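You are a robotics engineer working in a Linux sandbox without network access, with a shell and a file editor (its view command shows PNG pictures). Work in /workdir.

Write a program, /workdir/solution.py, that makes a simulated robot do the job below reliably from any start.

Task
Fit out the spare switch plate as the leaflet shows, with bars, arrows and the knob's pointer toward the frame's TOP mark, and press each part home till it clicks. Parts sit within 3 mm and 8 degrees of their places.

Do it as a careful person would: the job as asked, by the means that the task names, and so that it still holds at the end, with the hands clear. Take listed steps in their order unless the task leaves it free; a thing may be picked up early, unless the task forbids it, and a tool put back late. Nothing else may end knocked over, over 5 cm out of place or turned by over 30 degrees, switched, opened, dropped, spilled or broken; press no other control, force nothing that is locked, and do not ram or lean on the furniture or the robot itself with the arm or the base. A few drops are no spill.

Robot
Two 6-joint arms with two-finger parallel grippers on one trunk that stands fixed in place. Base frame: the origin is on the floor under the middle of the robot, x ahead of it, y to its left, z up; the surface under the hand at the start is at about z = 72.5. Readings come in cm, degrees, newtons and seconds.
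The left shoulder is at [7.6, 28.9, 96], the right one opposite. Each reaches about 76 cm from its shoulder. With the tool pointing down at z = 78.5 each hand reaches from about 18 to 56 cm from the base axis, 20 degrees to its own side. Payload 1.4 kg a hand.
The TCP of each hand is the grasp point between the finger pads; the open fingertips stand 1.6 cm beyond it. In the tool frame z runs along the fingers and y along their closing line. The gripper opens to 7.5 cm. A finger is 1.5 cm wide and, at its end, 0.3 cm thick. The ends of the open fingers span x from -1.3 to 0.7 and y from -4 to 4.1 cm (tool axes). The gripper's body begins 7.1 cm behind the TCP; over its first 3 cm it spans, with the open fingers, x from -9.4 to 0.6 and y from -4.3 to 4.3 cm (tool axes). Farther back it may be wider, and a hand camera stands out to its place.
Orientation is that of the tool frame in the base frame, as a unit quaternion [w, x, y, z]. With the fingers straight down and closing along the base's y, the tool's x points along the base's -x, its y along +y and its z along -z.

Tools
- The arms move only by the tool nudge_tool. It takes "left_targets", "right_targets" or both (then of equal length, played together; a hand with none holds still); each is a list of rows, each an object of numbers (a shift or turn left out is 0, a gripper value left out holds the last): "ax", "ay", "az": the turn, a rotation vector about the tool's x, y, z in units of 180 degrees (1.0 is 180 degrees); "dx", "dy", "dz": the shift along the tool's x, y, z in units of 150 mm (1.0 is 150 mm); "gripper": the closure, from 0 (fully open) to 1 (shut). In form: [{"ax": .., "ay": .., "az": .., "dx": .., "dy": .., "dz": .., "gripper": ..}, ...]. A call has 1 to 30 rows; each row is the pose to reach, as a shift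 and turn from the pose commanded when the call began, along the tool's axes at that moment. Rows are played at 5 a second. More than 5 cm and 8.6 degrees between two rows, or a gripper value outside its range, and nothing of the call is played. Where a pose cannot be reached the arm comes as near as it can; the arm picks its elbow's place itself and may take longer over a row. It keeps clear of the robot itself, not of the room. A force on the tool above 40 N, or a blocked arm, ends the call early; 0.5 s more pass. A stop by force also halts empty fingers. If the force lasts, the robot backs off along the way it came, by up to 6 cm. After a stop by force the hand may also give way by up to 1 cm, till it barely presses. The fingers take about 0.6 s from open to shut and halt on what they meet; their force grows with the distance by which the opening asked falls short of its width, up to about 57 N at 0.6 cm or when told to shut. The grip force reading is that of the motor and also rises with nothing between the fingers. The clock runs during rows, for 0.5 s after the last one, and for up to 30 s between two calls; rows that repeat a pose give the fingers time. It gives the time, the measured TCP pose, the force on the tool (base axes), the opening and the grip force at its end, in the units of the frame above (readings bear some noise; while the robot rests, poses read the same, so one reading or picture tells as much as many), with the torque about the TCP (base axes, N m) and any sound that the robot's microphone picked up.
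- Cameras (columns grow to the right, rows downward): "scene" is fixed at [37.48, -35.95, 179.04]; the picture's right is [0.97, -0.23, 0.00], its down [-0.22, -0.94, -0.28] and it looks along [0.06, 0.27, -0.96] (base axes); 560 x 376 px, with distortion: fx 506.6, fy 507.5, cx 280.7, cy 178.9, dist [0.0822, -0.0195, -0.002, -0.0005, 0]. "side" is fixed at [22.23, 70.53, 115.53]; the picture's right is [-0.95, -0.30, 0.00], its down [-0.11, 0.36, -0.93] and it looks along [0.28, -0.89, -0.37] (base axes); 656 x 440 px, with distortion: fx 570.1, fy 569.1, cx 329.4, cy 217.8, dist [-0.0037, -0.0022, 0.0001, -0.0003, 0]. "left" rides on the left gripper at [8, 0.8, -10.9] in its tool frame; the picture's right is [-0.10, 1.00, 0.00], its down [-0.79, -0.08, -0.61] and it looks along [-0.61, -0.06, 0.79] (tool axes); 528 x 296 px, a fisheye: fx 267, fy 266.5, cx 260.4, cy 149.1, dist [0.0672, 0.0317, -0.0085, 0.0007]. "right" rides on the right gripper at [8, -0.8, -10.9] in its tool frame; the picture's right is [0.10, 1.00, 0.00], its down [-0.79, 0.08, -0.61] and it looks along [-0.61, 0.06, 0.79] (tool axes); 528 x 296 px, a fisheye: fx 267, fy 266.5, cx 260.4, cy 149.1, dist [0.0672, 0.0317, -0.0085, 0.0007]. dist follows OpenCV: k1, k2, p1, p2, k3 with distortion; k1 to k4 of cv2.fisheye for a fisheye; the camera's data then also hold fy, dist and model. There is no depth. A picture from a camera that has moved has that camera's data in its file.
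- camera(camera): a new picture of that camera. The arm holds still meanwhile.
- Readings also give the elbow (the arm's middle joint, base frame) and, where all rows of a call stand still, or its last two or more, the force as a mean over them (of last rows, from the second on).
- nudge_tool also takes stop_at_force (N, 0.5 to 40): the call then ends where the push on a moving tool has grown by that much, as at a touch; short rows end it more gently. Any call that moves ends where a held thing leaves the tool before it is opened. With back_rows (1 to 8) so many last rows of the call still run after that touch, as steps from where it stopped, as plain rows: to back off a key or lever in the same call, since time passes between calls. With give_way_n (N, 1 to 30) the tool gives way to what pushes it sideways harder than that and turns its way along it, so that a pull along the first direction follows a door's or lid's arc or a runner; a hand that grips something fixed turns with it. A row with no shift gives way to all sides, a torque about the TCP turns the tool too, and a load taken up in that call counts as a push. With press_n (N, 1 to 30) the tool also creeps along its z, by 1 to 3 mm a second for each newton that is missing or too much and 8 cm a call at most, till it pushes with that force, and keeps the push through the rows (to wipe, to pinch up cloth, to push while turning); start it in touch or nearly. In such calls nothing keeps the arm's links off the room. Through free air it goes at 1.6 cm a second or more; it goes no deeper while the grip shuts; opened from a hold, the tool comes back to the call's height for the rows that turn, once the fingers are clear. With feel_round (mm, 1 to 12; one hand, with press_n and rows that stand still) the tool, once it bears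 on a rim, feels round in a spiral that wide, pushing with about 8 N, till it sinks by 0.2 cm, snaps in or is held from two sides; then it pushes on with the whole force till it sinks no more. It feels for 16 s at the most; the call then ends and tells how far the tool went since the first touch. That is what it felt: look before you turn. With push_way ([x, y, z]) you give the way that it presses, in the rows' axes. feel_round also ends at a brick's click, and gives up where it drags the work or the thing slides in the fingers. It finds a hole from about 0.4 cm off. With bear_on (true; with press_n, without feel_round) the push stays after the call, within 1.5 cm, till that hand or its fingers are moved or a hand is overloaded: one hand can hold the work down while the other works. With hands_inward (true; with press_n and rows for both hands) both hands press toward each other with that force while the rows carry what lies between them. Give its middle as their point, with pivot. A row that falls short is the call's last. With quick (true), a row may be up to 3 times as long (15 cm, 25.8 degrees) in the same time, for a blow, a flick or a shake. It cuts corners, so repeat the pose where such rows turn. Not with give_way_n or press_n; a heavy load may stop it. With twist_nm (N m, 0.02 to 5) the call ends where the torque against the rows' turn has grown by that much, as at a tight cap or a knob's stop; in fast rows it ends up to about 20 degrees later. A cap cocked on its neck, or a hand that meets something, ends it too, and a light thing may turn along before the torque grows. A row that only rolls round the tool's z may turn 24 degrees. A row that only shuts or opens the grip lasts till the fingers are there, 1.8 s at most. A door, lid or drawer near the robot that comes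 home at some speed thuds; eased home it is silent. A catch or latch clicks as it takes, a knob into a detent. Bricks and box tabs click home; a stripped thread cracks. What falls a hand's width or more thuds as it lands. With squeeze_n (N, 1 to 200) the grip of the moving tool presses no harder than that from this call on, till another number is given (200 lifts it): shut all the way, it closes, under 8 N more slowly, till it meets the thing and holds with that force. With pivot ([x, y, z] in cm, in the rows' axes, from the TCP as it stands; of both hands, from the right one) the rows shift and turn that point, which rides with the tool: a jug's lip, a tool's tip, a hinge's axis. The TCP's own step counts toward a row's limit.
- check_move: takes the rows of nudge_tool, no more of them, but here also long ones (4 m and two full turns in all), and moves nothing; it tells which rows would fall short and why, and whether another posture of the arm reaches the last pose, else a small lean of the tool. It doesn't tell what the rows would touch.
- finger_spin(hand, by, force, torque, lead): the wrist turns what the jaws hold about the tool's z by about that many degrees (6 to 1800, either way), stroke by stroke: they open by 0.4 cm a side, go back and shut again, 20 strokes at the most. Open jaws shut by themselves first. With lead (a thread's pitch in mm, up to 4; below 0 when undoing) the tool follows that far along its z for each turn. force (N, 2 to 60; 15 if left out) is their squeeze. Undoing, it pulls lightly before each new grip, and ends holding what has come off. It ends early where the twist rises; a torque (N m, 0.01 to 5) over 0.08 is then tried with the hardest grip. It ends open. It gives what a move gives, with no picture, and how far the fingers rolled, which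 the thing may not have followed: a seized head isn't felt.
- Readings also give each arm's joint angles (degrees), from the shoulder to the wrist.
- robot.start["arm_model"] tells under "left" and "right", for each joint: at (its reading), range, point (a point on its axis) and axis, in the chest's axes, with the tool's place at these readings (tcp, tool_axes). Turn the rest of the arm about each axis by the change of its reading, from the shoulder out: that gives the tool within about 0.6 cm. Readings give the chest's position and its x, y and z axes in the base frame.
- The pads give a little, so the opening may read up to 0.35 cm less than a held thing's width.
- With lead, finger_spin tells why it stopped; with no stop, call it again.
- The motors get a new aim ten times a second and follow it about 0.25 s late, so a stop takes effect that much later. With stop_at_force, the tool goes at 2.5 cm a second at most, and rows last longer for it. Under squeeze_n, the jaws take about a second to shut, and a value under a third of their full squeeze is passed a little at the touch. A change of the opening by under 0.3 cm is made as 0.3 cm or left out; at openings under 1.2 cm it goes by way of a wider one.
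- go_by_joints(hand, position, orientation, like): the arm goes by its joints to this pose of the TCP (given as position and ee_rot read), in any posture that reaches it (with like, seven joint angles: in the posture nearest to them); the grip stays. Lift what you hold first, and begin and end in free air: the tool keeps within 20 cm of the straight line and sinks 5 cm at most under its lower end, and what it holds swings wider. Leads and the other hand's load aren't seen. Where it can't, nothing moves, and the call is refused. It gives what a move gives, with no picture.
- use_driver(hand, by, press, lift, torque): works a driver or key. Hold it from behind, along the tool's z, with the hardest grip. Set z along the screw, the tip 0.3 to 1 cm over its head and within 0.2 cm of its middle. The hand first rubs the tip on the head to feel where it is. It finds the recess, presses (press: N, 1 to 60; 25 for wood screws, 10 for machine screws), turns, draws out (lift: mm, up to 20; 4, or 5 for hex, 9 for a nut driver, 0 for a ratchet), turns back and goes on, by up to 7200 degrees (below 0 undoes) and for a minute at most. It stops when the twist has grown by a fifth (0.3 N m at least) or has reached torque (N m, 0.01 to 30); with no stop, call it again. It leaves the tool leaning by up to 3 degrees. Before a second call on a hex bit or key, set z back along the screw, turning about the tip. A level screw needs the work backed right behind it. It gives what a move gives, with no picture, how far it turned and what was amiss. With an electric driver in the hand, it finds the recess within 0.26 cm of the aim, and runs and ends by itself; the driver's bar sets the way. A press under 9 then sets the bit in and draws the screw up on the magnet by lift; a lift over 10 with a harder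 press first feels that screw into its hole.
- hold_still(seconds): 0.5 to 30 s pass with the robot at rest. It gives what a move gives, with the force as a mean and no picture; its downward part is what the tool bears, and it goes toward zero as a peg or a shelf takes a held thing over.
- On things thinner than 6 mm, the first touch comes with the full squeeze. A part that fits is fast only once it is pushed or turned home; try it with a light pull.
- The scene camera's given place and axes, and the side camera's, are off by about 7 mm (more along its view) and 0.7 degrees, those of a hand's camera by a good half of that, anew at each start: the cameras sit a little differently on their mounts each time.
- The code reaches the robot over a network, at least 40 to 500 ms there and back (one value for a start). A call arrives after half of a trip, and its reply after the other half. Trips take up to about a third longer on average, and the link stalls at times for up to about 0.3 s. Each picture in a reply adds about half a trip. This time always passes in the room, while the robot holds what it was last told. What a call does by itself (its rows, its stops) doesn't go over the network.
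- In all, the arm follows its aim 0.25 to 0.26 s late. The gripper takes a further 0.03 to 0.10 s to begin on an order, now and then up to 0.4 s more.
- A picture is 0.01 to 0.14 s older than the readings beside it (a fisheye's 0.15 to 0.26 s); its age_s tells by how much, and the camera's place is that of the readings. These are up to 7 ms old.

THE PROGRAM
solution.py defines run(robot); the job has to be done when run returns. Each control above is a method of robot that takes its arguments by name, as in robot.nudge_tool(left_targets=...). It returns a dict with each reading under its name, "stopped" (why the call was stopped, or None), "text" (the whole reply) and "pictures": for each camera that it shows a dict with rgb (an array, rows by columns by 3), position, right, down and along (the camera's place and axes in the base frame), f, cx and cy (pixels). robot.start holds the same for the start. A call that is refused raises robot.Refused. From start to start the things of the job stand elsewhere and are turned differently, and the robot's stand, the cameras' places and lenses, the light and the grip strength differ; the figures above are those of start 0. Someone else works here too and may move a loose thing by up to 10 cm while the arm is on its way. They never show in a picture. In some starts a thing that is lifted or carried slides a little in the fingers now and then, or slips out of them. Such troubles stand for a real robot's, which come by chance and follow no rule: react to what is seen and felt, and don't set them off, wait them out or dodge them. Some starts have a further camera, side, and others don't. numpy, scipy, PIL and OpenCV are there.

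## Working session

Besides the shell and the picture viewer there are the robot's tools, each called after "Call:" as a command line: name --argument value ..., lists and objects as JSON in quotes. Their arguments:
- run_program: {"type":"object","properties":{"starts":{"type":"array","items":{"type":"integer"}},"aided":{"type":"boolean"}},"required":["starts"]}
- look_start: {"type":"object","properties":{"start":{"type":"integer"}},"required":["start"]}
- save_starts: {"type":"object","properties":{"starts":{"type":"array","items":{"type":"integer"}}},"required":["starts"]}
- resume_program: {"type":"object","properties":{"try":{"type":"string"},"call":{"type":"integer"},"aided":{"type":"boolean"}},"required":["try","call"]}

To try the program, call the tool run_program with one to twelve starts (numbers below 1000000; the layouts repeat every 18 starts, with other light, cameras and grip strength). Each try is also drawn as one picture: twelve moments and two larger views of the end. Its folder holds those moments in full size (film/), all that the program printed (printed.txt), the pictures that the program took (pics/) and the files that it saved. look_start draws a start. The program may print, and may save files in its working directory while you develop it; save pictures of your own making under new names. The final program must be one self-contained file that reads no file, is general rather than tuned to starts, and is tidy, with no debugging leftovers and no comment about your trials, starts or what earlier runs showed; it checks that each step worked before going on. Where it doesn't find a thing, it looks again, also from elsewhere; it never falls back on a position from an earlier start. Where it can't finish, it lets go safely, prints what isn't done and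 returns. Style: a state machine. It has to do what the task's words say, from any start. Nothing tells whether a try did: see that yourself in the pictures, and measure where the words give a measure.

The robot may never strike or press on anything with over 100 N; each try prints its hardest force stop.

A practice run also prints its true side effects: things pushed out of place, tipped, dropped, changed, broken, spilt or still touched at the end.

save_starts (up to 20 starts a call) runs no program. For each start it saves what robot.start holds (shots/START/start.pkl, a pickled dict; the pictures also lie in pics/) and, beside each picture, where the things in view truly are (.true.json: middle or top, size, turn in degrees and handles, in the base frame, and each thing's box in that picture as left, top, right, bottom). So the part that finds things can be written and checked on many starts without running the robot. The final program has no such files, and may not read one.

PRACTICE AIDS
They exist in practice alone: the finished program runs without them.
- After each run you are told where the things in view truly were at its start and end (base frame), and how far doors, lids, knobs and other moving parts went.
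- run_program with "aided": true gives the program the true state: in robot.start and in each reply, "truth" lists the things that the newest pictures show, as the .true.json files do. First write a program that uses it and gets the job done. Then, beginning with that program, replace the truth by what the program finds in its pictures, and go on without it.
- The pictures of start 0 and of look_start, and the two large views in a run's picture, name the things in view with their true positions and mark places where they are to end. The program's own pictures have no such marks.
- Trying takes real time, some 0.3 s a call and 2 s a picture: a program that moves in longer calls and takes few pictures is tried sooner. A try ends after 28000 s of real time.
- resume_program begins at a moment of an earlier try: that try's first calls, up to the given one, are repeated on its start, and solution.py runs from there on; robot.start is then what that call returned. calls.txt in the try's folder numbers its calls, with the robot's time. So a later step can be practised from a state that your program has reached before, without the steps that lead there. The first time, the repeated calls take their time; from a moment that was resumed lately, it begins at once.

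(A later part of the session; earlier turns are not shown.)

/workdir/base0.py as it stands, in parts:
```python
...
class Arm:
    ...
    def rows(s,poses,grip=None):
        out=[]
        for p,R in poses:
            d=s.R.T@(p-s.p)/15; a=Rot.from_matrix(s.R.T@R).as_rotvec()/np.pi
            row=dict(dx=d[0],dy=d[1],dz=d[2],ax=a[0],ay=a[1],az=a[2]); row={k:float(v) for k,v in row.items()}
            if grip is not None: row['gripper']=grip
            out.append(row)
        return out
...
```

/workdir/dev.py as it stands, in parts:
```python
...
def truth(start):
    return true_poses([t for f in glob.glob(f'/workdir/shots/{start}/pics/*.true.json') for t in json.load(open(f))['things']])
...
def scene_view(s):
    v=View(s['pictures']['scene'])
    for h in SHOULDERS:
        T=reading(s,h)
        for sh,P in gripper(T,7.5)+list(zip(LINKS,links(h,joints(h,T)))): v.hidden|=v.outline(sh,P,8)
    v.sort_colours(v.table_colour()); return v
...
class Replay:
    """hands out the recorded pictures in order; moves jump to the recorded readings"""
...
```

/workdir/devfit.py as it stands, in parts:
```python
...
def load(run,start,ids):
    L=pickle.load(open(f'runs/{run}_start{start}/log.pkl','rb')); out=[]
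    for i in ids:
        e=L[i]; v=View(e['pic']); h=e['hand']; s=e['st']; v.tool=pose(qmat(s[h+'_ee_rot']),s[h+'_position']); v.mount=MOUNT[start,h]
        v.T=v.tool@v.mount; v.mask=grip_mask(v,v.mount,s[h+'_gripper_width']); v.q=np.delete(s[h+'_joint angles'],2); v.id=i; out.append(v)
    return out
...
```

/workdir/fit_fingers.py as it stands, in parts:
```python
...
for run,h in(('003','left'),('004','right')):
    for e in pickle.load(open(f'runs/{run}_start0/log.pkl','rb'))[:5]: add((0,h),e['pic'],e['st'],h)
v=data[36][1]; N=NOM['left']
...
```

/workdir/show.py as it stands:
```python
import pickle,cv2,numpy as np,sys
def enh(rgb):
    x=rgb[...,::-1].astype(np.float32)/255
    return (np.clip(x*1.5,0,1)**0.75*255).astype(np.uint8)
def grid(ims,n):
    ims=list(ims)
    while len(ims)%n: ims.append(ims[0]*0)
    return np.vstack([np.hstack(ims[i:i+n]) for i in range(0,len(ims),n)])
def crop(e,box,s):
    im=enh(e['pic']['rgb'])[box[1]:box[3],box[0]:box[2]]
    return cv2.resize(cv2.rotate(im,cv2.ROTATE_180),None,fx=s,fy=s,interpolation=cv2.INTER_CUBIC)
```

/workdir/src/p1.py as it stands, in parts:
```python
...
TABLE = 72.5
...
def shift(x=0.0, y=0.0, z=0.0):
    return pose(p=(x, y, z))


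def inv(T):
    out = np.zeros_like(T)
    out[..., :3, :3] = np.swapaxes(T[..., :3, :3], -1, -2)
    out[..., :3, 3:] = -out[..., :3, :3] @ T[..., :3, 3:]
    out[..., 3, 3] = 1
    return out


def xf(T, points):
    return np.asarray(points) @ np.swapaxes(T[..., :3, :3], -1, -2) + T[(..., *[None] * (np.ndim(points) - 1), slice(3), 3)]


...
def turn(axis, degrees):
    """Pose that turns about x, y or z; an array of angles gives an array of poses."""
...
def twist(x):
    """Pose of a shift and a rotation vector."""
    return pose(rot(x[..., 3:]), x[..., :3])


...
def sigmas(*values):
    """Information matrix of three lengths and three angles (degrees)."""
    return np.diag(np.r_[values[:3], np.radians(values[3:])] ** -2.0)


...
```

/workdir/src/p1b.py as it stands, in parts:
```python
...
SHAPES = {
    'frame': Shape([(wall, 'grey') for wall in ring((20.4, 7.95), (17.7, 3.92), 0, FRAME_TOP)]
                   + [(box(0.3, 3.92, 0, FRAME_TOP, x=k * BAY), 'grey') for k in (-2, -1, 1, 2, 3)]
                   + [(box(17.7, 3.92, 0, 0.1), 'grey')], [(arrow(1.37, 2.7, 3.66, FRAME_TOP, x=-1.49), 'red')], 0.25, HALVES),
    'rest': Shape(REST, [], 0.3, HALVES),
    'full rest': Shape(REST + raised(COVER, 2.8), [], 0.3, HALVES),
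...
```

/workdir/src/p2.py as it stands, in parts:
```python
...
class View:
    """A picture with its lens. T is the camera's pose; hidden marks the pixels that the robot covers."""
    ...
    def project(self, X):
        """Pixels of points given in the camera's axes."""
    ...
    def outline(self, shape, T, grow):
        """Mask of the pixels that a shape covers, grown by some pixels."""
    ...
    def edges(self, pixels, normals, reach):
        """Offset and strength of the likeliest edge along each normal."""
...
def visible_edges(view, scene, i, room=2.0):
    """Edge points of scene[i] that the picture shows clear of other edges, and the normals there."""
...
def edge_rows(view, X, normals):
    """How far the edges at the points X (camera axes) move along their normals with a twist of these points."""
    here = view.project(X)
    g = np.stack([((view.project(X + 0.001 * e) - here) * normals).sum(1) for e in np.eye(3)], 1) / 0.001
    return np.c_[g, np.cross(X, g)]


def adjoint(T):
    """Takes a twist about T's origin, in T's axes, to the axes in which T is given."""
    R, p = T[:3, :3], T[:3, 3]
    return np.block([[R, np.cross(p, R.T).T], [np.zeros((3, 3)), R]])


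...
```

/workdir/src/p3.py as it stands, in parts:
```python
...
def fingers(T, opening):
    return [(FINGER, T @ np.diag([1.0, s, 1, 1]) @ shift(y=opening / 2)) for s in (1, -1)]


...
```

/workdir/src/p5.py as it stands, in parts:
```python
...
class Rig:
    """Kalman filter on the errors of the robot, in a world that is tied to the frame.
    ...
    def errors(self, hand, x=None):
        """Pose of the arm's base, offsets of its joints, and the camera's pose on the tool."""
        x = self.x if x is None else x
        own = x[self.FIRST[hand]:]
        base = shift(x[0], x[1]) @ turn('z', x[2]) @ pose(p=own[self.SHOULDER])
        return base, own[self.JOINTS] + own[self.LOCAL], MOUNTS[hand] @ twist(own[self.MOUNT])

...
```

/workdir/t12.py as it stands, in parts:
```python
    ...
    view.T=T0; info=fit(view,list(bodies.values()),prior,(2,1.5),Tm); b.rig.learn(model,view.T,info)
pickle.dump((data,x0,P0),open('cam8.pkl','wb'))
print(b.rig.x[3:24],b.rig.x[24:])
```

```bash
cd /workdir; cat devfit.py | head -80; ls runs; python3 - <<'E'
import pickle
for r in ('003','004','005'):
    import glob
    l=pickle.load(open(glob.glob(f'runs/{r}*/log.pkl')[0],'rb')); print(r,len(l),l[0].keys() if isinstance(l[0],dict) else type(l[0]),[e.get('tag',e.get('name')) for e in l])
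c=pickle.load(open('camposes.pkl','rb')); print(type(c),len(c), c[0] if isinstance(c,list) else list(c.items())[0])
E
```

```text
from geo import *
from base0 import qmat
import pickle
from scipy.optimize import least_squares
from show import grid
np.set_printoptions(precision=3,suppress=True,linewidth=180)
FV=np.load('finger.npy'); MOUNT=pickle.load(open('mounts.pkl','rb'))
def grip_mask(v,mount,w,grow=2):
    m=np.zeros((v.h,v.w),np.uint8)
    out=np.array([[-7.5,.2,-5.5],FV[0],FV[1],FV[2],FV[3],FV[4],FV[5],FV[6],[.6,2.6,-7.1],[.6,2.6,-10]])
    for s in(1,-1):
        P=(out+[0,w/2,0])*[1,s,1]; P=np.vstack([np.linspace(a,b,5) for a,b in zip(P[:-1],P[1:])])
        cv2.fillPoly(m,[np.round(v.project(xf(inv(mount),P))).astype(np.int32)],1)
    m[238:]=1
    return cv2.dilate(m,np.ones((2*grow+1,2*grow+1),np.uint8))
def load(run,start,ids):
    L=pickle.load(open(f'runs/{run}_start{start}/log.pkl','rb')); out=[]
    for i in ids:
        e=L[i]; v=View(e['pic']); h=e['hand']; s=e['st']; v.tool=pose(qmat(s[h+'_ee_rot']),s[h+'_position']); v.mount=MOUNT[start,h]
        v.T=v.tool@v.mount; v.mask=grip_mask(v,v.mount,s[h+'_gripper_width']); v.q=np.delete(s[h+'_joint angles'],2); v.id=i; out.append(v)
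    return out
def coarse(v,scene,which,rng=30):
    """image shift that best lays the edges on gradients -> camera rotation"""
    g=cv2.GaussianBlur(v.img,(0,0),1.5); gx=cv2.Sobel(g,-1,1,0)/8; gy=cv2.Sobel(g,-1,0,1)/8
    U=[];N=[]
    for i in which:
        idx,n=visible_edges(v,scene,i,.5); U.append(v.project(xf(scene[i][1],scene[i][0].P[idx]))); N.append(n)
    U=np.vstack(U);N=np.vstack(N); c=U.mean(0)
    best=(-1,)
    for dx in range(-rng,rng+1,2):
        for dy in range(-rng,rng+1,2):
            p=np.round(U+[dx,dy]).astype(int); p[:,0]=p[:,0].clip(0,v.w-1); p[:,1]=p[:,1].clip(0,v.h-1)
            m=np.linalg.norm(gx[p[:,1],p[:,0]]*N[:,:1]+gy[p[:,1],p[:,0]]*N[:,1:],axis=1)*(1-v.mask[p[:,1],p[:,0]])
            best=max(best,(np.minimum(m,10).sum(),dx,dy))
    a,b=v.rays([c,c+best[1:]]); return pose(rot(np.cross(b,a)))
def bundle(views,make,par,psig,poses,free,reaches=(6,4,3,2,2,1.5),csig=(1,.05),hold=2,do_coarse=True,spacing=.3,verbose=True):
    """make(par)->list of solids lists; poses world; free[i] = sigma 6-vector"""
    names=list(par); p0=np.array([par[k] for k in names]); sig=np.array([psig.get(k,psig['*']) for k in names]); nP=len(p0); nT=len(poses)
    x=np.r_[p0,np.zeros(6*nT+6*len(views))]
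    def unpack(x): return make(dict(zip(names,x[:nP]))),[T@step(x[nP+6*i:][:6]) for i,T in enumerate(poses)],[v.T@step(x[nP+6*nT+6*j:][:6]) for j,v in enumerate(views)]
    S,Ts,Cs=unpack(x)
    if do_coarse:
        sh=[Shape(s,spacing) for s in S]
        for j,v in enumerate(views): x[nP+6*nT+6*j:][:6]=delta(np.eye(4),coarse(v,[(s,inv(v.T)@T) for s,T in zip(sh,Ts)],range(nT)))
    for it,reach in enumerate(reaches):
        S,Ts,Cs=unpack(x); sh=[Shape(s,spacing) for s in S]; obs=[]
        for j,v in enumerate(views):
            scene=[(s,inv(Cs[j])@T) for s,T in zip(sh,Ts)]
            for i in range(nT):
                idx,n=visible_edges(v,scene,i,2.)
                if len(idx)<3: continue
                uv=v.project(xf(scene[i][1],sh[i].P[idx])); ok=v.mask[uv[:,1].astype(int),uv[:,0].astype(int)]==0
                if ok.sum()<3: continue
                idx,n,uv=idx[ok],n[ok],uv[ok]; off,mag=find_edges(v,uv,n,reach); obs.append((j,i,idx,uv+off[:,None]*n,n,np.clip((mag-3)/12,0,1)))
        def res(x):
            S,Ts,Cs=unpack(x); P=[s.points(np.vstack([v for v,m in so])) for s,so in zip(sh,S)]
            r=[((views[j].project(xf(inv(Cs[j])@Ts[i],P[i][idx]))-u)*n).sum(1)*w/(.2+.1*reach*(reach>2)) for j,i,idx,u,n,w in obs]
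            return np.concatenate(r+[(x[:nP]-p0)/(sig*(.01 if it<hold else 1)),x[nP:nP+6*nT]/np.ravel(free),(x[nP+6*nT:].reshape(-1,6)/np.repeat(csig,3)).ravel()])
        def loss(z):
            n=len(x); r=np.array([z,np.ones_like(z),0*z]); y=z[:-n]; r[:,:-n]=[np.log1p(y/4)*4,1/(1+y/4),0*y]; return r
        r=least_squares(res,x,loss=loss,max_nfev=8,x_scale='jac'); x=r.x
    cov=np.linalg.inv(r.jac.T@r.jac); sd=np.sqrt(np.diag(cov))
    w=np.concatenate([o[5] for o in obs])
    if verbose:
        print('median px',np.median(np.abs(r.fun[:-len(x)][w>.8]))*.2,len(w)); print({k:f'{a:.3f}+-{b:.3f}' for k,a,b in zip(names,x,sd)})
    S,Ts,Cs=unpack(x); sh=[Shape(s,spacing) for s in S]
    for v,C in zip(views,Cs): v.C=C; v.scene=[(s,inv(C)@T) for s,T in zip(sh,Ts)]
    return dict(zip(names,x[:nP])),Ts,Cs
def frame_solids(p):
    L,W,H=p['L'],p['W'],p['H']; w=p['w']; u=p['pitch']; d=p['d']; e=4*u-p['e']
    S=[(box(L,(W-w)/2,0,H,y=s*(W+w)/4),'frame') for s in(1,-1)]+[(box(L/2-e,w,0,H,x=s*(L/2+e)/2),'frame') for s in(1,-1)]
    S+=[(box(d,w,0,H-p['dz'],x=k*u),'frame') for k in(-2,-1,1,2,3)]
    S+=[(prism([(p['tx']-p['tw']/2,p['ty0']),(p['tx']+p['tw']/2,p['ty0']),(p['tx'],p['ty1'])],H,H+.003),'red')]
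    return S
def cover_solids(p):
    L,W,l,w,t=p['cL'],p['cW'],p['cl'],p['cw'],p['ct']
    return [(box(L,(W-w)/2,0,t,y=s*(W+w)/4),'black') for s in(1,-1)]+[(box((L-l)/2,w,0,t,x=s*(L+l)/4),'black') for s in(1,-1)]
002_start0
003_start0
004_start0
005_start12
006_start0
007_start0
007_start12
007_start7
008_start0
003 61 dict_keys(['tag', 'hand', 'pic', 'st', 'cmd']) ['fingers0.0', 'fingers0.2', 'fingers0.4', 'fingers0.6', 'fingers0.8', 'fingers1.0', 'fingers0.0', 'frame', 'frame', 'frame', 'frame', 'frame', 'frame', 'cover', 'cover', 'cover', 'cover', 'fan regulator', 'fan regulator', 'fan regulator', 'fan regulator', 'fan regulator', 'regulator knob', 'regulator knob', 'regulator knob', 'regulator knob', 'blue switch module', 'blue switch module', 'blue switch module', 'blue switch module', 'blue switch module', 'blue switch module', 'red switch module', 'red switch module', 'red switch module', 'red switch module', 'red switch module', 'red switch module', 'red switch module', 'blank module', 'blank module', 'blank module', 'blank module', 'blank module', 'blank module', 'socket guard', 'socket guard', 'socket guard', 'socket guard', 'socket guard', 'socket module', 'red barred rocker', 'red barred rocker', 'red barred rocker', 'yellow switch module', 'yellow switch module', 'leaflet', 'leaflet', 'leaflet', 'leaflet', 'leaflet']
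004 53 dict_keys(['tag', 'hand', 'pic', 'st', 'cmd']) ['fingers0.0', 'fingers0.2', 'fingers0.4', 'fingers0.6', 'fingers0.8', 'fingers1.0', 'fingers0.0', 'blue switch module', 'blue switch module', 'blue switch module', 'blue switch module', 'blue switch module', 'blue switch module', 'blue switch module', 'blue switch module', 'blue switch module', 'red switch module', 'red switch module', 'red switch module', 'red switch module', 'red switch module', 'red switch module', 'red switch module', 'red switch module', 'red switch module', 'blank module', 'blank module', 'blank module', 'blank module', 'blank module', 'blank module', 'blank module', 'blank module', 'socket guard', 'socket guard', 'socket guard', 'socket guard', 'socket guard', 'socket guard', 'socket guard', 'socket module', 'socket module', 'red barred rocker', 'red barred rocker', 'red barred rocker', 'red barred rocker', 'red barred rocker', 'red barred rocker', 'yellow switch module', 'yellow switch module', 'yellow switch module', 'leaflet', 'leaflet']
005 32 dict_keys(['tag', 'hand', 'pic', 'st', 'cmd']) ['blue switch module', 'blue switch module', 'blue switch module', 'blue switch module', 'blue switch module', 'blue switch module', 'blue switch module', 'blue switch module', 'blue switch module', 'red switch module', 'red switch module', 'red switch module', 'red switch module', 'red switch module', 'red switch module', 'red switch module', 'red switch module', 'red switch module', 'blank module', 'blank module', 'socket guard', 'socket guard', 'socket module', 'socket module', 'socket module', 'socket module', 'red barred rocker', 'red barred rocker', 'red barred rocker', 'red barred rocker', 'red barred rocker', 'red barred rocker']
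<class 'dict'> 3 ((0, 'left'), [(array([-9.69981146e+00,  1.01112916e+01,  1.22053919e+02,  4.79670496e+01,
        9.36461262e-02, -9.69991954e+00]), array([[ 1.00494233e-01,  7.96170205e-01,  5.96666573e-01,
         2.18038165e+01],
       [ 9.94917802e-01, -8.40449440e-02, -5.54232762e-02,
         2.58014781e+01],
       [ 6.02078503e-03,  5.99204972e-01, -8.00571741e-01,
         9.70361936e+01],
       [ 0.00000000e+00,  0.00000000e+00,  0.00000000e+00,
         1.00000000e+00]]), array([[ 1.55119357e+03, -3.83335875e+01,  8.58299462e+02,
         2.94799565e+03,  8.19407451e+04, -1.04876165e+04],
       [-3.83335875e+01,  2.93071893e+03, -5.69506137e+02,
        -1.05476706e+05, -1.39809777e+04, -7.93987562e+04],
       [ 8.58299462e+02, -5.69506137e+02,  1.11298928e+03,
         2.64296700e+04,  6.23953225e+04,  1.09101185e+04],
       [ 2.94799565e+03, -1.05476706e+05,  2.64296700e+04,
         4.01268002e+06,  8.11644754e+05,  2.91200105e+06],
       [ 8.19407451e+04, -1.39809777e+04,  6.23953225e+04,
         8.11644754e+05,  5.01970750e+06, -2.83452662e+04],
       [-1.04876165e+04, -7.93987562e+04,  1.09101185e+04,
         2.91200105e+06, -2.83452662e+04,  3.35581436e+06]]), array([[-9.90978736e-02, -7.84870997e-01, -6.11681465e-01,
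         8.15653912e+00],
       [ 9.95063341e-01, -7.50537681e-02, -6.49045857e-02,
         6.07175727e-01],
       [ 5.03241050e-03, -6.15094801e-01,  7.88435805e-01,
        -1.07768873e+01],
       [ 0.00000000e+00,  0.00000000e+00,  0.00000000e+00,
         1.00000000e+00]]), 0, 5), (array([ -9.79479731,  10.10775752, 122.10746511,  48.04942153,
         0.18711724,  -9.68063793]), array([[ 1.00311626e-01,  7.97611993e-01,  5.94768670e-01,
         2.17833728e+01],
       [ 9.94937602e-01, -8.38920428e-02, -5.52993228e-02,
         2.58027805e+01],
       [ 5.78929065e-03,  5.97305937e-01, -8.01991312e-01,
         9.70574497e+01],
       [ 0.00000000e+00,  0.00000000e+00,  0.00000000e+00,
         1.00000000e+00]]), array([[ 1.53455972e+03, -5.69498966e+01,  8.38617623e+02,
         3.33287729e+03,  8.02845431e+04, -9.57337986e+03],
       [-5.69498966e+01,  2.89528718e+03, -5.84185877e+02,
        -1.03691868e+05, -1.49498804e+04, -7.76416062e+04],
       [ 8.38617623e+02, -5.84185877e+02,  1.08616851e+03,
         2.65378823e+04,  6.04305423e+04,  1.15261769e+04],
       [ 3.33287729e+03, -1.03691868e+05,  2.65378823e+04,
         3.92406571e+06,  8.16255973e+05,  2.83517921e+06],
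       [ 8.02845431e+04, -1.49498804e+04,  6.04305423e+04,
         8.16255973e+05,  4.86690121e+06,  2.60370358e+04],
       [-9.57337986e+03, -7.76416062e+04,  1.15261769e+04,
         2.83517921e+06,  2.60370358e+04,  3.25519549e+06]]), array([[-9.90978736e-02, -7.84870997e-01, -6.11681465e-01,
         8.15653912e+00],
       [ 9.95063341e-01, -7.50537681e-02, -6.49045857e-02,
         6.07175727e-01],
       [ 5.03241050e-03, -6.15094801e-01,  7.88435805e-01,
        -1.07768873e+01],
       [ 0.00000000e+00,  0.00000000e+00,  0.00000000e+00,
         1.00000000e+00]]), 1, 5), (array([ -9.83871119,   9.8654077 , 122.25691306,  47.67129565,
         0.15186098,  -9.72384616]), array([[ 1.01118031e-01,  7.94169013e-01,  5.99222672e-01,
         2.18539980e+01],
       [ 9.94861262e-01, -8.36198724e-02, -5.70570844e-02,
         2.58362377e+01],
       [ 4.79429098e-03,  6.01913982e-01, -7.98545260e-01,
         9.70058095e+01],
       [ 0.00000000e+00,  0.00000000e+00,  0.00000000e+00,
         1.00000000e+00]]), array([[ 1.56415832e+03, -2.86892860e+01,  8.64349039e+02,
         2.38117788e+03,  8.28949746e+04, -1.12558168e+04],
       [-2.86892860e+01,  2.98170107e+03, -5.73992062e+02,
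        -1.07868425e+05, -1.36033329e+04, -8.34106731e+04],
       [ 8.64349039e+02, -5.73992062e+02,  1.11390592e+03,
         2.66025498e+04,  6.29520268e+04,  1.10273812e+04],
       [ 2.38117788e+03, -1.07868425e+05,  2.66025498e+04,
         4.12780490e+06,  7.93438758e+05,  3.09367874e+06],
       [ 8.28949746e+04, -1.36033329e+04,  6.29520268e+04,
         7.93438758e+05,  5.09680782e+06, -6.43414426e+04],
       [-1.12558168e+04, -8.34106731e+04,  1.10273812e+04,
         3.09367874e+06, -6.43414426e+04,  3.60965365e+06]]), array([[-9.90978736e-02, -7.84870997e-01, -6.11681465e-01,
         8.15653912e+00],
       [ 9.95063341e-01, -7.50537681e-02, -6.49045857e-02,
         6.07175727e-01],
       [ 5.03241050e-03, -6.15094801e-01,  7.88435805e-01,
        -1.07768873e+01],
       [ 0.00000000e+00,  0.00000000e+00,  0.00000000e+00,
         1.00000000e+00]]), 2, 5), (array([ -9.83423651,   9.95231163, 122.22622305,  47.72799712,
         0.13238618,  -9.719537  ]), array([[ 1.02385333e-01,  7.94494635e-01,  5.98575480e-01,
         2.18956527e+01],
       [ 9.94734843e-01, -8.42385955e-02, -5.83367428e-02,
         2.58776913e+01],
       [ 4.07526251e-03,  6.01397772e-01, -7.98938090e-01,
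         9.69730432e+01],
       [ 0.00000000e+00,  0.00000000e+00,  0.00000000e+00,
         1.00000000e+00]]), array([[ 1.55468098e+03, -2.43267911e+01,  8.81957503e+02,
         2.32251316e+03,  8.21419374e+04, -1.11060936e+04],
       [-2.43267911e+01,  2.98957254e+03, -5.80236161e+02,
        -1.07776985e+05, -1.34366253e+04, -8.32237957e+04],
       [ 8.81957503e+02, -5.80236161e+02,  1.09507041e+03,
         2.66521132e+04,  6.33887220e+04,  1.09658428e+04],
       [ 2.32251316e+03, -1.07776985e+05,  2.66521132e+04,
         4.10806679e+06,  7.86305368e+05,  3.07050067e+06],
       [ 8.21419374e+04, -1.34366253e+04,  6.33887220e+04,
         7.86305368e+05,  5.03559373e+06, -5.67945296e+04],
       [-1.11060936e+04, -8.32237957e+04,  1.09658428e+04,
         3.07050067e+06, -5.67945296e+04,  3.56077449e+06]]), array([[-9.90978736e-02, -7.84870997e-01, -6.11681465e-01,
         8.15653912e+00],
       [ 9.95063341e-01, -7.50537681e-02, -6.49045857e-02,
         6.07175727e-01],
       [ 5.03241050e-03, -6.15094801e-01,  7.88435805e-01,
        -1.07768873e+01],
       [ 0.00000000e+00,  0.00000000e+00,  0.00000000e+00,
         1.00000000e+00]]), 3, 5), (array([ -9.86261928,   9.97667451, 122.19391794,  47.86843781,
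         0.2258348 ,  -9.74810468]), array([[ 1.03549212e-01,  7.96190883e-01,  5.96116368e-01,
         2.19544608e+01],
       [ 9.94619692e-01, -8.43659847e-02, -6.00897007e-02,
         2.59219573e+01],
       [ 2.44940024e-03,  5.99132377e-01, -8.00644963e-01,
         9.69653683e+01],
       [ 0.00000000e+00,  0.00000000e+00,  0.00000000e+00,
         1.00000000e+00]]), array([[ 1.47842321e+03, -1.39075556e+01,  8.97444159e+02,
         2.29729078e+03,  7.92140042e+04, -9.52969650e+03],
       [-1.39075556e+01,  2.90749547e+03, -5.74694122e+02,
        -1.04594260e+05, -1.39206903e+04, -8.32285521e+04],
       [ 8.97444159e+02, -5.74694122e+02,  1.07340381e+03,
         2.62150491e+04,  6.44750162e+04,  1.14830186e+04],
       [ 2.29729078e+03, -1.04594260e+05,  2.62150491e+04,
         3.97945077e+06,  8.21395135e+05,  3.06818539e+06],
       [ 7.92140042e+04, -1.39206903e+04,  6.44750162e+04,
         8.21395135e+05,  4.93514642e+06,  2.68860658e+04],
< truncated lines 212-377 >
...4202002e-01,
         4.32176662e+01],
       [ 9.95142703e-01, -8.69360718e-02, -4.61502797e-02,
         8.15831702e+00],
       [ 3.83973004e-02,  7.74625192e-01, -6.31252143e-01,
         9.13159836e+01],
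       [ 0.00000000e+00,  0.00000000e+00,  0.00000000e+00,
         1.00000000e+00]]), array([[ 2.67262364e+03, -3.27645777e+01,  7.38989251e+02,
         4.28742628e+03,  9.59740539e+04,  1.72665954e+04],
       [-3.27645777e+01,  5.04370927e+03, -4.23335181e+02,
        -1.25682863e+05, -1.15600627e+04, -5.25548371e+04],
       [ 7.38989251e+02, -4.23335181e+02,  2.29865668e+03,
         8.21718604e+03,  4.23211933e+04,  6.89985739e+03],
       [ 4.28742628e+03, -1.25682863e+05,  8.21718604e+03,
         3.39352583e+06,  3.72837155e+05,  1.48079987e+06],
       [ 9.59740539e+04, -1.15600627e+04,  4.23211933e+04,
         3.72837155e+05,  3.97522840e+06,  6.02331983e+05],
       [ 1.72665954e+04, -5.25548371e+04,  6.89985739e+03,
         1.48079987e+06,  6.02331983e+05,  2.08359034e+06]]), array([[-9.90978736e-02, -7.84870997e-01, -6.11681465e-01,
         8.15653912e+00],
       [ 9.95063341e-01, -7.50537681e-02, -6.49045857e-02,
         6.07175727e-01],
       [ 5.03241050e-03, -6.15094801e-01,  7.88435805e-01,
        -1.07768873e+01],
       [ 0.00000000e+00,  0.00000000e+00,  0.00000000e+00,
         1.00000000e+00]]), 13, 6), (array([-25.79332383,  60.74946193,  59.5014818 ,  32.18027092,
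        12.37641267, -23.22031323]), array([[ 8.23376080e-02,  3.98114684e-01,  9.13631596e-01,
         4.55361643e+01],
       [ 9.95138184e-01, -8.25267627e-02, -5.37220689e-02,
         7.99646921e+00],
       [ 5.40119704e-02,  9.13614340e-01, -4.02975316e-01,
         8.37678824e+01],
       [ 0.00000000e+00,  0.00000000e+00,  0.00000000e+00,
         1.00000000e+00]]), array([[ 1.69101214e+03,  1.73278568e+01,  4.71281039e+02,
        -4.04386576e+02,  4.63125045e+04,  2.12943770e+03],
       [ 1.73278568e+01,  3.66317821e+03, -3.27130518e+02,
        -7.82606382e+04, -2.89242397e+03, -3.42184572e+04],
       [ 4.71281039e+02, -3.27130518e+02,  1.56890003e+03,
         7.49894186e+03,  2.32584175e+04,  3.28455438e+03],
       [-4.04386576e+02, -7.82606382e+04,  7.49894186e+03,
         1.79805722e+06,  7.15115598e+04,  7.67109999e+05],
       [ 4.63125045e+04, -2.89242397e+03,  2.32584175e+04,
         7.15115598e+04,  1.52280489e+06,  1.02376967e+05],
       [ 2.12943770e+03, -3.42184572e+04,  3.28455438e+03,
         7.67109999e+05,  1.02376967e+05,  7.79432054e+05]]), array([[-9.90978736e-02, -7.84870997e-01, -6.11681465e-01,
         8.15653912e+00],
       [ 9.95063341e-01, -7.50537681e-02, -6.49045857e-02,
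         6.07175727e-01],
       [ 5.03241050e-03, -6.15094801e-01,  7.88435805e-01,
        -1.07768873e+01],
       [ 0.00000000e+00,  0.00000000e+00,  0.00000000e+00,
         1.00000000e+00]]), 14, 4), (array([-16.97495993,  59.78765865,  60.1826546 ,  35.86715359,
         7.31585242, -15.75927278]), array([[ 8.76134360e-02,  4.74870933e-01,  8.75681951e-01,
         4.69804981e+01],
       [ 9.94917621e-01, -8.54783657e-02, -5.31893117e-02,
         1.56463855e+01],
       [ 4.95942478e-02,  8.75892790e-01, -4.79947787e-01,
         8.49387269e+01],
       [ 0.00000000e+00,  0.00000000e+00,  0.00000000e+00,
         1.00000000e+00]]), array([[ 1.77645772e+03,  2.18234043e+02,  1.74808390e+02,
        -1.62351121e+02,  4.26459272e+04,  3.42691116e+03],
       [ 2.18234043e+02,  3.33778031e+03, -1.41679317e+02,
        -6.62899233e+04, -4.87377463e+03, -2.94214122e+04],
       [ 1.74808390e+02, -1.41679317e+02,  1.43443197e+03,
         5.40927173e+03,  1.89641714e+04,  4.74894408e+03],
       [-1.62351121e+02, -6.62899233e+04,  5.40927173e+03,
         1.49896942e+06,  2.05540245e+05,  8.11041744e+05],
       [ 4.26459272e+04, -4.87377463e+03,  1.89641714e+04,
         2.05540245e+05,  1.41006154e+06,  1.17367125e+05],
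       [ 3.42691116e+03, -2.94214122e+04,  4.74894408e+03,
         8.11041744e+05,  1.17367125e+05,  8.83010220e+05]]), array([[-9.90978736e-02, -7.84870997e-01, -6.11681465e-01,
         8.15653912e+00],
       [ 9.95063341e-01, -7.50537681e-02, -6.49045857e-02,
         6.07175727e-01],
       [ 5.03241050e-03, -6.15094801e-01,  7.88435805e-01,
        -1.07768873e+01],
       [ 0.00000000e+00,  0.00000000e+00,  0.00000000e+00,
         1.00000000e+00]]), 15, 3), (array([ -8.77569093,  66.11040735,  44.82864209,  52.57100234,
       -19.25047668,  48.26264832]), array([[ 9.07323311e-01,  1.79174283e-01,  3.80339206e-01,
         5.47567272e+01],
       [ 4.19822318e-01, -4.34724671e-01, -7.96718819e-01,
         3.00419475e+01],
       [ 2.25917095e-02,  8.82557759e-01, -4.69658455e-01,
         8.57938551e+01],
       [ 0.00000000e+00,  0.00000000e+00,  0.00000000e+00,
         1.00000000e+00]]), array([[ 2.33408763e+03, -1.23948632e+02,  1.12586848e+03,
         9.79089384e+03,  1.15880231e+05, -1.27896075e+04],
       [-1.23948632e+02,  5.56295446e+03, -8.52052986e+02,
        -1.95644885e+05, -2.01832866e+04, -1.01280276e+05],
       [ 1.12586848e+03, -8.52052986e+02,  1.49699676e+03,
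         4.11949357e+04,  7.73888823e+04,  1.01292395e+04],
       [ 9.79089384e+03, -1.95644885e+05,  4.11949357e+04,
         7.62642812e+06,  1.29136909e+06,  3.76511804e+06],
       [ 1.15880231e+05, -2.01832866e+04,  7.73888823e+04,
         1.29136909e+06,  6.85572251e+06, -2.78444066e+05],
       [-1.27896075e+04, -1.01280276e+05,  1.01292395e+04,
         3.76511804e+06, -2.78444066e+05,  3.34538408e+06]]), array([[-9.90978736e-02, -7.84870997e-01, -6.11681465e-01,
         8.15653912e+00],
       [ 9.95063341e-01, -7.50537681e-02, -6.49045857e-02,
         6.07175727e-01],
       [ 5.03241050e-03, -6.15094801e-01,  7.88435805e-01,
        -1.07768873e+01],
       [ 0.00000000e+00,  0.00000000e+00,  0.00000000e+00,
         1.00000000e+00]]), 16, np.int64(6)), (array([-5.92434624, 52.49285387, 71.04602271, 56.32413792, -0.21654186,
       -5.58083146]), array([[ 1.04442096e-01,  7.97570260e-01,  5.94113303e-01,
         3.99874783e+01],
       [ 9.94525564e-01, -8.54052619e-02, -6.01794930e-02,
         2.57603515e+01],
       [ 2.74336723e-03,  5.97147186e-01, -8.02125717e-01,
         9.07621766e+01],
       [ 0.00000000e+00,  0.00000000e+00,  0.00000000e+00,
         1.00000000e+00]]), array([[ 1.02897179e+03,  1.37452243e+02,  2.12928403e+02,
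        -1.29077708e+03,  2.73324371e+04, -5.88550123e+03],
       [ 1.37452243e+02,  1.93392181e+03, -2.89984630e+02,
        -4.66598271e+04, -3.33613426e+02, -2.11994907e+04],
       [ 2.12928403e+02, -2.89984630e+02,  6.22131722e+02,
         9.40004226e+03,  1.10124673e+04,  1.11343014e+03],
       [-1.29077708e+03, -4.66598271e+04,  9.40004226e+03,
         1.19101897e+06,  1.16907794e+05,  5.66231838e+05],
       [ 2.73324371e+04, -3.33613426e+02,  1.10124673e+04,
         1.16907794e+05,  9.03350098e+05, -1.38580676e+05],
       [-5.88550123e+03, -2.11994907e+04,  1.11343014e+03,
         5.66231838e+05, -1.38580676e+05,  4.99152525e+05]]), array([[-9.90978736e-02, -7.84870997e-01, -6.11681465e-01,
         8.15653912e+00],
       [ 9.95063341e-01, -7.50537681e-02, -6.49045857e-02,
         6.07175727e-01],
       [ 5.03241050e-03, -6.15094801e-01,  7.88435805e-01,
        -1.07768873e+01],
       [ 0.00000000e+00,  0.00000000e+00,  0.00000000e+00,
         1.00000000e+00]]), 17, 3), (array([ -0.65810617,  41.97311939,  91.09469215,  39.21697353,
       -18.68111461,  67.96922713]), array([[ 9.66887549e-01,  1.28943956e-01,  2.20224349e-01,
         4.59149424e+01],
       [ 2.54892168e-01, -5.30085712e-01, -8.08725120e-01,
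         3.90734948e+01],
       [ 1.24579379e-02,  8.38080998e-01, -5.45401477e-01,
         8.64860789e+01],
       [ 0.00000000e+00,  0.00000000e+00,  0.00000000e+00,
         1.00000000e+00]]), array([[ 1.53731837e+03,  3.16555761e+02, -2.35116277e+01,
        -1.16730516e+04,  4.96989533e+04, -8.26463506e+03],
       [ 3.16555761e+02,  2.62997958e+03, -4.83214765e+02,
        -8.67623233e+04,  1.13115122e+04, -1.01521642e+04],
       [-2.35116277e+01, -4.83214765e+02,  5.80596110e+02,
         2.08877779e+04,  2.87360078e+03,  7.79452030e+01],
       [-1.16730516e+04, -8.67623233e+04,  2.08877779e+04,
         3.25925394e+06, -3.55747024e+05,  4.99191690e+05],
       [ 4.96989533e+04,  1.13115122e+04,  2.87360078e+03,
        -3.55747024e+05,  1.99697721e+06, -2.79435115e+05],
       [-8.26463506e+03, -1.01521642e+04,  7.79452030e+01,
         4.99191690e+05, -2.79435115e+05,  6.80508351e+05]]), array([[-9.90978736e-02, -7.84870997e-01, -6.11681465e-01,
         8.15653912e+00],
       [ 9.95063341e-01, -7.50537681e-02, -6.49045857e-02,
         6.07175727e-01],
       [ 5.03241050e-03, -6.15094801e-01,  7.88435805e-01,
        -1.07768873e+01],
       [ 0.00000000e+00,  0.00000000e+00,  0.00000000e+00,
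         1.00000000e+00]]), 19, 4), (array([-3.18419702e+00,  4.82615916e+01,  7.86191680e+01,  5.27074096e+01,
        3.25489391e-02, -7.32338266e+01]), array([[-9.01481919e-01,  3.52753327e-01,  2.50782940e-01,
         4.63112845e+01],
       [ 4.32361039e-01,  7.07489430e-01,  5.59034715e-01,
         1.58587858e+01],
       [ 1.97754534e-02,  6.12389535e-01, -7.90307498e-01,
         9.05850509e+01],
       [ 0.00000000e+00,  0.00000000e+00,  0.00000000e+00,
         1.00000000e+00]]), array([[ 1.42226086e+03, -1.28999696e+02,  4.53582940e+02,
        -2.79393760e+03,  2.90510941e+04,  1.04308495e+04],
       [-1.28999696e+02,  1.86624723e+03,  5.33319730e+01,
        -2.96719093e+04,  1.29071585e+03, -2.24783646e+04],
       [ 4.53582940e+02,  5.33319730e+01,  1.10177107e+03,
        -4.92160196e+03,  1.76772868e+04,  2.23162774e+03],
       [-2.79393760e+03, -2.96719093e+04, -4.92160196e+03,
         5.68521082e+05, -1.53110544e+05,  2.64854086e+05],
       [ 2.90510941e+04,  1.29071585e+03,  1.76772868e+04,
        -1.53110544e+05,  8.13843720e+05,  1.68913977e+05],
       [ 1.04308495e+04, -2.24783646e+04,  2.23162774e+03,
         2.64854086e+05,  1.68913977e+05,  5.76804380e+05]]), array([[-9.90978736e-02, -7.84870997e-01, -6.11681465e-01,
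         8.15653912e+00],
       [ 9.95063341e-01, -7.50537681e-02, -6.49045857e-02,
         6.07175727e-01],
       [ 5.03241050e-03, -6.15094801e-01,  7.88435805e-01,
        -1.07768873e+01],
       [ 0.00000000e+00,  0.00000000e+00,  0.00000000e+00,
         1.00000000e+00]]), 20, 3), (array([ -7.73249722,  28.58688885, 124.33617567,  -7.82317605,
         4.62188315,  -6.51942645]), array([[ 7.82843516e-02,  3.09636386e-01,  9.47625681e-01,
         3.38478398e+01],
       [ 9.94876139e-01, -8.52397924e-02, -5.43357195e-02,
         2.60117585e+01],
       [ 6.39515632e-02,  9.47025145e-01, -3.14723774e-01,
         8.20288899e+01],
       [ 0.00000000e+00,  0.00000000e+00,  0.00000000e+00,
         1.00000000e+00]]), array([[ 1.49329388e+03,  1.37894141e+02,  4.75589762e+02,
        -2.12344432e+03,  5.01238688e+04, -6.77803144e+03],
       [ 1.37894141e+02,  3.28311405e+03, -1.48277072e+02,
        -9.25705832e+04,  1.78129262e+03, -5.24860706e+04],
       [ 4.75589762e+02, -1.48277072e+02,  6.70196060e+02,
         7.04766059e+03,  2.65394639e+04, -3.74015467e+02],
       [-2.12344432e+03, -9.25705832e+04,  7.04766059e+03,
         2.85118982e+06,  5.88265492e+04,  1.75360767e+06],
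       [ 5.01238688e+04,  1.78129262e+03,  2.65394639e+04,
         5.88265492e+04,  2.19556191e+06, -2.77833496e+05],
       [-6.77803144e+03, -5.24860706e+04, -3.74015467e+02,
         1.75360767e+06, -2.77833496e+05,  1.46529637e+06]]), array([[-9.90978736e-02, -7.84870997e-01, -6.11681465e-01,
         8.15653912e+00],
       [ 9.95063341e-01, -7.50537681e-02, -6.49045857e-02,
         6.07175727e-01],
       [ 5.03241050e-03, -6.15094801e-01,  7.88435805e-01,
        -1.07768873e+01],
       [ 0.00000000e+00,  0.00000000e+00,  0.00000000e+00,
         1.00000000e+00]]), 21, np.int64(3)), (array([-40.43329395,  55.90046299,  70.22188963,  53.38036728,
         0.12382587, -40.6619394 ]), array([[ 9.21286200e-02,  7.90641478e-01,  6.05306086e-01,
         2.96721211e+01],
       [ 9.95184641e-01, -9.35105376e-02, -2.93264470e-02,
        -4.27550635e-02],
       [ 3.34161955e-02,  6.05094178e-01, -7.95451033e-01,
         8.82815703e+01],
       [ 0.00000000e+00,  0.00000000e+00,  0.00000000e+00,
         1.00000000e+00]]), array([[ 1.89501134e+03, -2.18604331e+01,  3.29153303e+02,
        -8.24607580e+02,  5.22304004e+04, -3.03639009e+03],
       [-2.18604331e+01,  2.85263274e+03, -2.74258143e+02,
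        -5.75864706e+04,  3.82977852e+03, -5.66468948e+03],
       [ 3.29153303e+02, -2.74258143e+02,  1.47061623e+03,
         6.76237657e+03,  1.15675701e+04, -2.79854651e+03],
       [-8.24607580e+02, -5.75864706e+04,  6.76237657e+03,
         1.27715921e+06, -1.06912822e+05,  3.56537298e+04],
       [ 5.22304004e+04,  3.82977852e+03,  1.15675701e+04,
        -1.06912822e+05,  1.87764093e+06, -5.05321577e+04],
       [-3.03639009e+03, -5.66468948e+03, -2.79854651e+03,
         3.56537298e+04, -5.05321577e+04,  9.90016553e+05]]), array([[-9.90978736e-02, -7.84870997e-01, -6.11681465e-01,
         8.15653912e+00],
       [ 9.95063341e-01, -7.50537681e-02, -6.49045857e-02,
         6.07175727e-01],
       [ 5.03241050e-03, -6.15094801e-01,  7.88435805e-01,
        -1.07768873e+01],
       [ 0.00000000e+00,  0.00000000e+00,  0.00000000e+00,
         1.00000000e+00]]), 22, np.int64(3)), (array([-39.43166343,  41.15227093, 100.66536379,  20.21623815,
        -9.87117009,  28.80688375]), array([[ 9.67089043e-01,  1.16852359e-01,  2.26011393e-01,
         3.55713184e+01],
       [ 2.52973425e-01, -5.36578627e-01, -8.05037283e-01,
         1.35497789e+01],
       [ 2.72027756e-02,  8.35718883e-01, -5.48481252e-01,
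         8.34978453e+01],
       [ 0.00000000e+00,  0.00000000e+00,  0.00000000e+00,
         1.00000000e+00]]), array([[ 2.18451788e+03,  1.62834393e+02, -5.71307640e+02,
        -5.48398714e+03,  7.24615500e+04, -4.23774783e+03],
       [ 1.62834393e+02,  5.01088306e+03, -1.01955753e+03,
        -1.37202764e+05,  1.57067354e+04,  4.26512232e+04],
       [-5.71307640e+02, -1.01955753e+03,  1.17803682e+03,
         3.42993337e+04, -3.29580114e+04, -1.08058675e+04],
       [-5.48398714e+03, -1.37202764e+05,  3.42993337e+04,
         4.26205567e+06, -5.60048856e+05, -1.11166004e+06],
       [ 7.24615500e+04,  1.57067354e+04, -3.29580114e+04,
        -5.60048856e+05,  2.84490980e+06,  1.25447965e+05],
       [-4.23774783e+03,  4.26512232e+04, -1.08058675e+04,
        -1.11166004e+06,  1.25447965e+05,  1.43606717e+06]]), array([[-9.90978736e-02, -7.84870997e-01, -6.11681465e-01,
         8.15653912e+00],
       [ 9.95063341e-01, -7.50537681e-02, -6.49045857e-02,
         6.07175727e-01],
       [ 5.03241050e-03, -6.15094801e-01,  7.88435805e-01,
        -1.07768873e+01],
       [ 0.00000000e+00,  0.00000000e+00,  0.00000000e+00,
         1.00000000e+00]]), 23, np.int64(5))])
```

```bash
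cd /workdir; cat > gb.py <<'E'
# global bundle over start-0 hand pictures: cameras, thing poses, face offsets
exec(open('dev.py').read())
import scipy.sparse as sp, scipy.sparse.linalg as spl
G=truth(0); G['frame']=shift(47.97,7.75,TABLE)@turn('z',-90)
data,x0,P0=pickle.load(open('cam8.pkl','rb')); cp=pickle.load(open('camposes.pkl','rb'))
rig=Rig(); rig.x=x0
views=[]
def mk(pic,h,q,T,opening,skip,run):
    v=View(pic); v.T=T; v.q=q; v.hand=h; v.skip=skip; v.run=run
    for sh,P in fingers(T@inv(rig.errors(h)[2]),opening): v.hidden|=v.outline(sh,P,3)
    v.hidden[233:]=1; views.append(v)
r=Replay('008')
for k,(h,q,T,info) in enumerate(data):
    if k in(11,): continue
    mk(r.log[r.cams[7+k]][2]['pictures'][h],h,q,T,7.5,['blue switch'] if k>=11 else [],8)
for run,h in(('003','left'),('004','right')):
    L=pickle.load(open(f'runs/{run}_start0/log.pkl','rb'))
    for q,T,info,m,i,n in cp[0,h]:
        if i>6 and L[i]['tag']!='leaflet': mk(L[i]['pic'],h,q,T,7.5,['blue switch'],int(run))
print(len(views))
names=list(G); kind=lambda n:n.split()[-1]
par={}
def pid(*key): return par.setdefault(key,len(par))
def face(n,k,nv):
    if abs(nv[2])>.9: return pid(kind(n),k,'z+' if nv[2]>0 else 'z-')
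    if len(SHAPES[n].solids[k][0])>8: return pid(kind(n),k,'r')
    if len(SHAPES[n].solids[k][0])==6: return pid(kind(n),k,'a%d'%(np.degrees(np.arctan2(nv[1],nv[0]))//45))
    a=int(abs(nv[1])>.5); return pid(kind(n),k,'xy'[a]+'+-'[int(nv[a]<0)])
FID={n:np.array([[face(n,k,a),face(n,k,c)] for k,(a,c) in zip(SHAPES[n].owner,SHAPES[n].normals)]) for n in names}
DU={n:np.linalg.pinv(SHAPES[n].normals,rcond=.3) for n in names}
nP=len(par); d=np.zeros(nP); E0={n:SHAPES[n].edge.copy() for n in names}; P=dict(G); xt=np.zeros((len(names),6))
N=nP+6*len(names)+6*len(views)
for it,reach in enumerate((4,3,3,2,2,2,1.5,1.5,1.5,1.5)):
    H=np.zeros((N,N)); g=np.zeros(N); res=[]; per={}
    for j,v in enumerate(views):
        scene=[(SHAPES[n],inv(v.T)@P[n]) for n in names]; v.H=np.zeros((6,6)); vr=[]
        for i,n in enumerate(names):
            if n in v.skip or np.linalg.norm(scene[i][1][:3,3])>42: continue
            idx,nr=visible_edges(v,scene,i)
            if len(idx)<8: continue
            C=scene[i][1]; pts=E0[n][idx]+np.einsum('nij,nj->ni',DU[n][idx],d[FID[n][idx]]); X=xf(C,pts)
            off,st=v.edges(v.project(X),nr,reach); w=np.clip((st-2.5)/10,0,1)**2
            if it>1 and np.mean((np.abs(off)<1)&(w>.01))<.45: continue
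            w=w/(1+(off/(.4*reach))**2)**2/.36; rows=edge_rows(v,X,nr)
            f=np.einsum('ni,nij->nj',rows[:,:3]@C[:3,:3],DU[n][idx]); u,invu=np.unique(FID[n][idx],return_inverse=True); invu=invu.reshape(-1,2)
            Jd=np.zeros((len(idx),len(u))); np.add.at(Jd,(np.arange(len(idx))[:,None],invu),f)
            J=np.c_[Jd,rows@adjoint(inv(v.T)@shift(*P[n][:3,3])),-rows]; cols=np.r_[u,nP+6*i+np.arange(6),nP+6*len(names)+6*j+np.arange(6)]
            H[np.ix_(cols,cols)]+=J.T@(w[:,None]*J); g[cols]+=J.T@(w*off); res+=list(np.abs(off[st>8])); vr+=list(np.abs(off[st>8])); v.H+=rows.T@(w[:,None]*rows)
        v.med=np.median(vr) if vr else 9
    pr=np.r_[np.full(nP,(.06 if it>2 else .001)**-2),np.concatenate([np.diag(sigmas(.5,.5,.001,.001,.001,2) if n in('frame','board') else sigmas(.03,.03,.001 if n.split()[-1] not in('rocker','cover') else .03,.001 if kind(n) not in('switch','blank') else .5,.001 if kind(n) not in('switch','blank') else .5,.3)) for n in names]),np.tile(np.diag(sigmas(1,1,1,2,2,2)),len(views))]
    dx=np.linalg.solve(H+np.diag(pr),g-pr*np.r_[d,xt.ravel(),np.zeros(6*len(views))])
    d+=dx[:nP]; xt+=dx[nP:nP+6*len(names)].reshape(-1,6)
    for i,n in enumerate(names): piv=shift(*G[n][:3,3]); P[n]=piv@twist(xt[i])@inv(piv)@G[n]
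    for j,v in enumerate(views): v.T=v.T@twist(dx[nP+6*len(names)+6*j:][:6])
    print(it,np.median(res),len(res))
sd=np.sqrt(np.diag(np.linalg.inv(H+np.diag(pr))))
for n,x in zip(names,xt): print(n,x*[1,1,1,57,57,57])
out={}
for (kd,k,f),i in par.items():
    if sd[i]<.03: out.setdefault((kd,int(k)),[]).append(f'{f}{d[i]:+.2f}')
for k,v in out.items(): print(k,*sorted(v))
pickle.dump([(v.hand,v.q,v.T,v.H,v.med,v.run) for v in views],open('gb.pkl','wb'))
E
time python3 gb.py
```

```text
51
0 0.5301074488986677 44331
1 0.3651142869838845 43196
2 0.3041545048022597 38866
3 0.27613220623208123 38076
4 0.17282006481278273 39245
5 0.1680703932533823 42375
6 0.15306675044434992 42919
7 0.14236250859438254 42880
8 0.13735524472409755 42758
9 0.13576745102302284 42768
socket [-0.04  0.01 -0.   -0.   -0.    0.26]
regulator [-0.03 -0.01 -0.    0.   -0.   -0.12]
blank [ 0.01  0.   -0.   -0.51 -0.4   0.13]
blue switch [ 0.02  0.04 -0.   -0.45 -0.36  0.45]
blue rocker [-0.01  0.01 -0.01  0.   -0.   -0.07]
yellow switch [ 0.05 -0.03 -0.    0.06 -0.68  0.19]
yellow rocker [-0.03 -0.04 -0.03 -0.   -0.    0.16]
red switch [-0.02  0.01  0.    0.01  0.2  -0.03]
red rocker [ 0.03  0.02 -0.02  0.   -0.    0.05]
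knob [-0.   -0.04 -0.    0.   -0.    0.08]
guard [-0.01  0.03 -0.   -0.   -0.    0.04]
cover [ 0.02  0.   -0.04 -0.   -0.   -0.01]
rest [ 0.02 -0.   -0.   -0.   -0.   -0.04]
board [ 0.01  0.03 -0.    0.   -0.    0.19]
frame [ 0.05  0.04  0.   -0.   -0.    0.01]
('socket', 0) x+-0.02 x--0.01 y+-0.02 y--0.06 z-+0.09
('socket', 1) x+-0.02 x--0.00 y++0.02 y--0.04 z+-0.11 z-+0.08
('socket', 2) r-0.02 z+-0.09 z-+0.09
('socket', 3) r-0.03 z+-0.08 z-+0.08
('socket', 4) r-0.02 z+-0.09 z-+0.09
('regulator', 0) x++0.01 x--0.01 y+-0.04 y--0.01 z-+0.08
('regulator', 1) x++0.01 x--0.02 y+-0.02 y--0.00 z+-0.14 z-+0.05
('regulator', 2) r-0.01 z+-0.12 z-+0.07
('regulator', 3) a-1+0.04 a-4+0.01 a2-0.04 z+-0.06 z-+0.06
('blank', 0) x+-0.13 x-+0.03 y+-0.04 y--0.03 z--0.02
('blank', 1) x+-0.13 x-+0.04 y+-0.04 y--0.02 z+-0.03 z--0.01
('switch', 0) x+-0.10 x-+0.05 y+-0.02 y--0.04 z+-0.02 z--0.05
('switch', 1) x+-0.09 x-+0.03 y+-0.01 y--0.04 z++0.00 z--0.02
('switch', 2) x+-0.10 x-+0.00 y++0.00 y--0.03 z+-0.03 z--0.03
('rocker', 0) x+-0.02 x--0.03 y+-0.01 y--0.00 z+-0.11 z-+0.02
('rocker', 1) x+-0.02 x--0.05 y+-0.06 y-+0.00 z+-0.04 z-+0.04
('knob', 0) r-0.03 z+-0.12 z-+0.06
('knob', 1) x+-0.03 x--0.02 y--0.03 z+-0.03 z-+0.04
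('guard', 0) r-0.01 z+-0.12 z-+0.08
('guard', 1) x++0.00 x-+0.01 y+-0.03 y--0.01 z+-0.14 z-+0.05
('guard', 4) r+0.05
('guard', 5) a-2-0.05 a0+0.01 a3+0.03 z+-0.05 z-+0.05
('cover', 0) x+-0.00 x--0.02 y++0.04 y--0.01 z+-0.03 z-+0.02
('cover', 1) x+-0.01 x--0.01 y++0.01 y--0.01 z+-0.03 z-+0.01
('cover', 2) x+-0.02 x--0.00 z++0.01 z-+0.02
('cover', 3) x+-0.01 x--0.02 z+-0.02 z-+0.04
('rest', 0) x+-0.00 x--0.00 y++0.05 y--0.02 z+-0.10 z-+0.08
('rest', 1) x+-0.02 x--0.01 y--0.06 z+-0.16 z-+0.01
('rest', 2) x++0.00 x--0.02 y--0.05 z+-0.16 z--0.01
('board', 0) z+-0.04 z-+0.03
('frame', 0) x+-0.01 x--0.00 y++0.01 y-+0.01 z++0.30 z-+0.07
('frame', 1) x+-0.01 x-+0.00 y++0.01 y-+0.03 z++0.29 z--0.17
('frame', 2) x++0.01 x--0.00 y+-0.01 z++0.31 z-+0.01
('frame', 3) x+-0.01 x-+0.02 y+-0.01 z++0.31 z--0.06
('frame', 4) x++0.01 x-+0.02 y+-0.02 z++0.31
('frame', 5) x++0.00 x-+0.01 y+-0.01 z++0.31
('frame', 6) x++0.01 x-+0.00 y+-0.02 y--0.03 z++0.31
('frame', 7) x++0.01 x-+0.00 y+-0.03 z++0.31
('frame', 8) x++0.02 x--0.01 y+-0.01 y--0.02 z++0.31
('frame', 9) x++0.04 x-+0.03 y++0.04 z++0.19
('frame', 10) a-2+0.01 a0-0.02 a3-0.00 z++0.35 z--0.35
real	0m23.696s
user	0m27.630s
sys	0m1.433s
```

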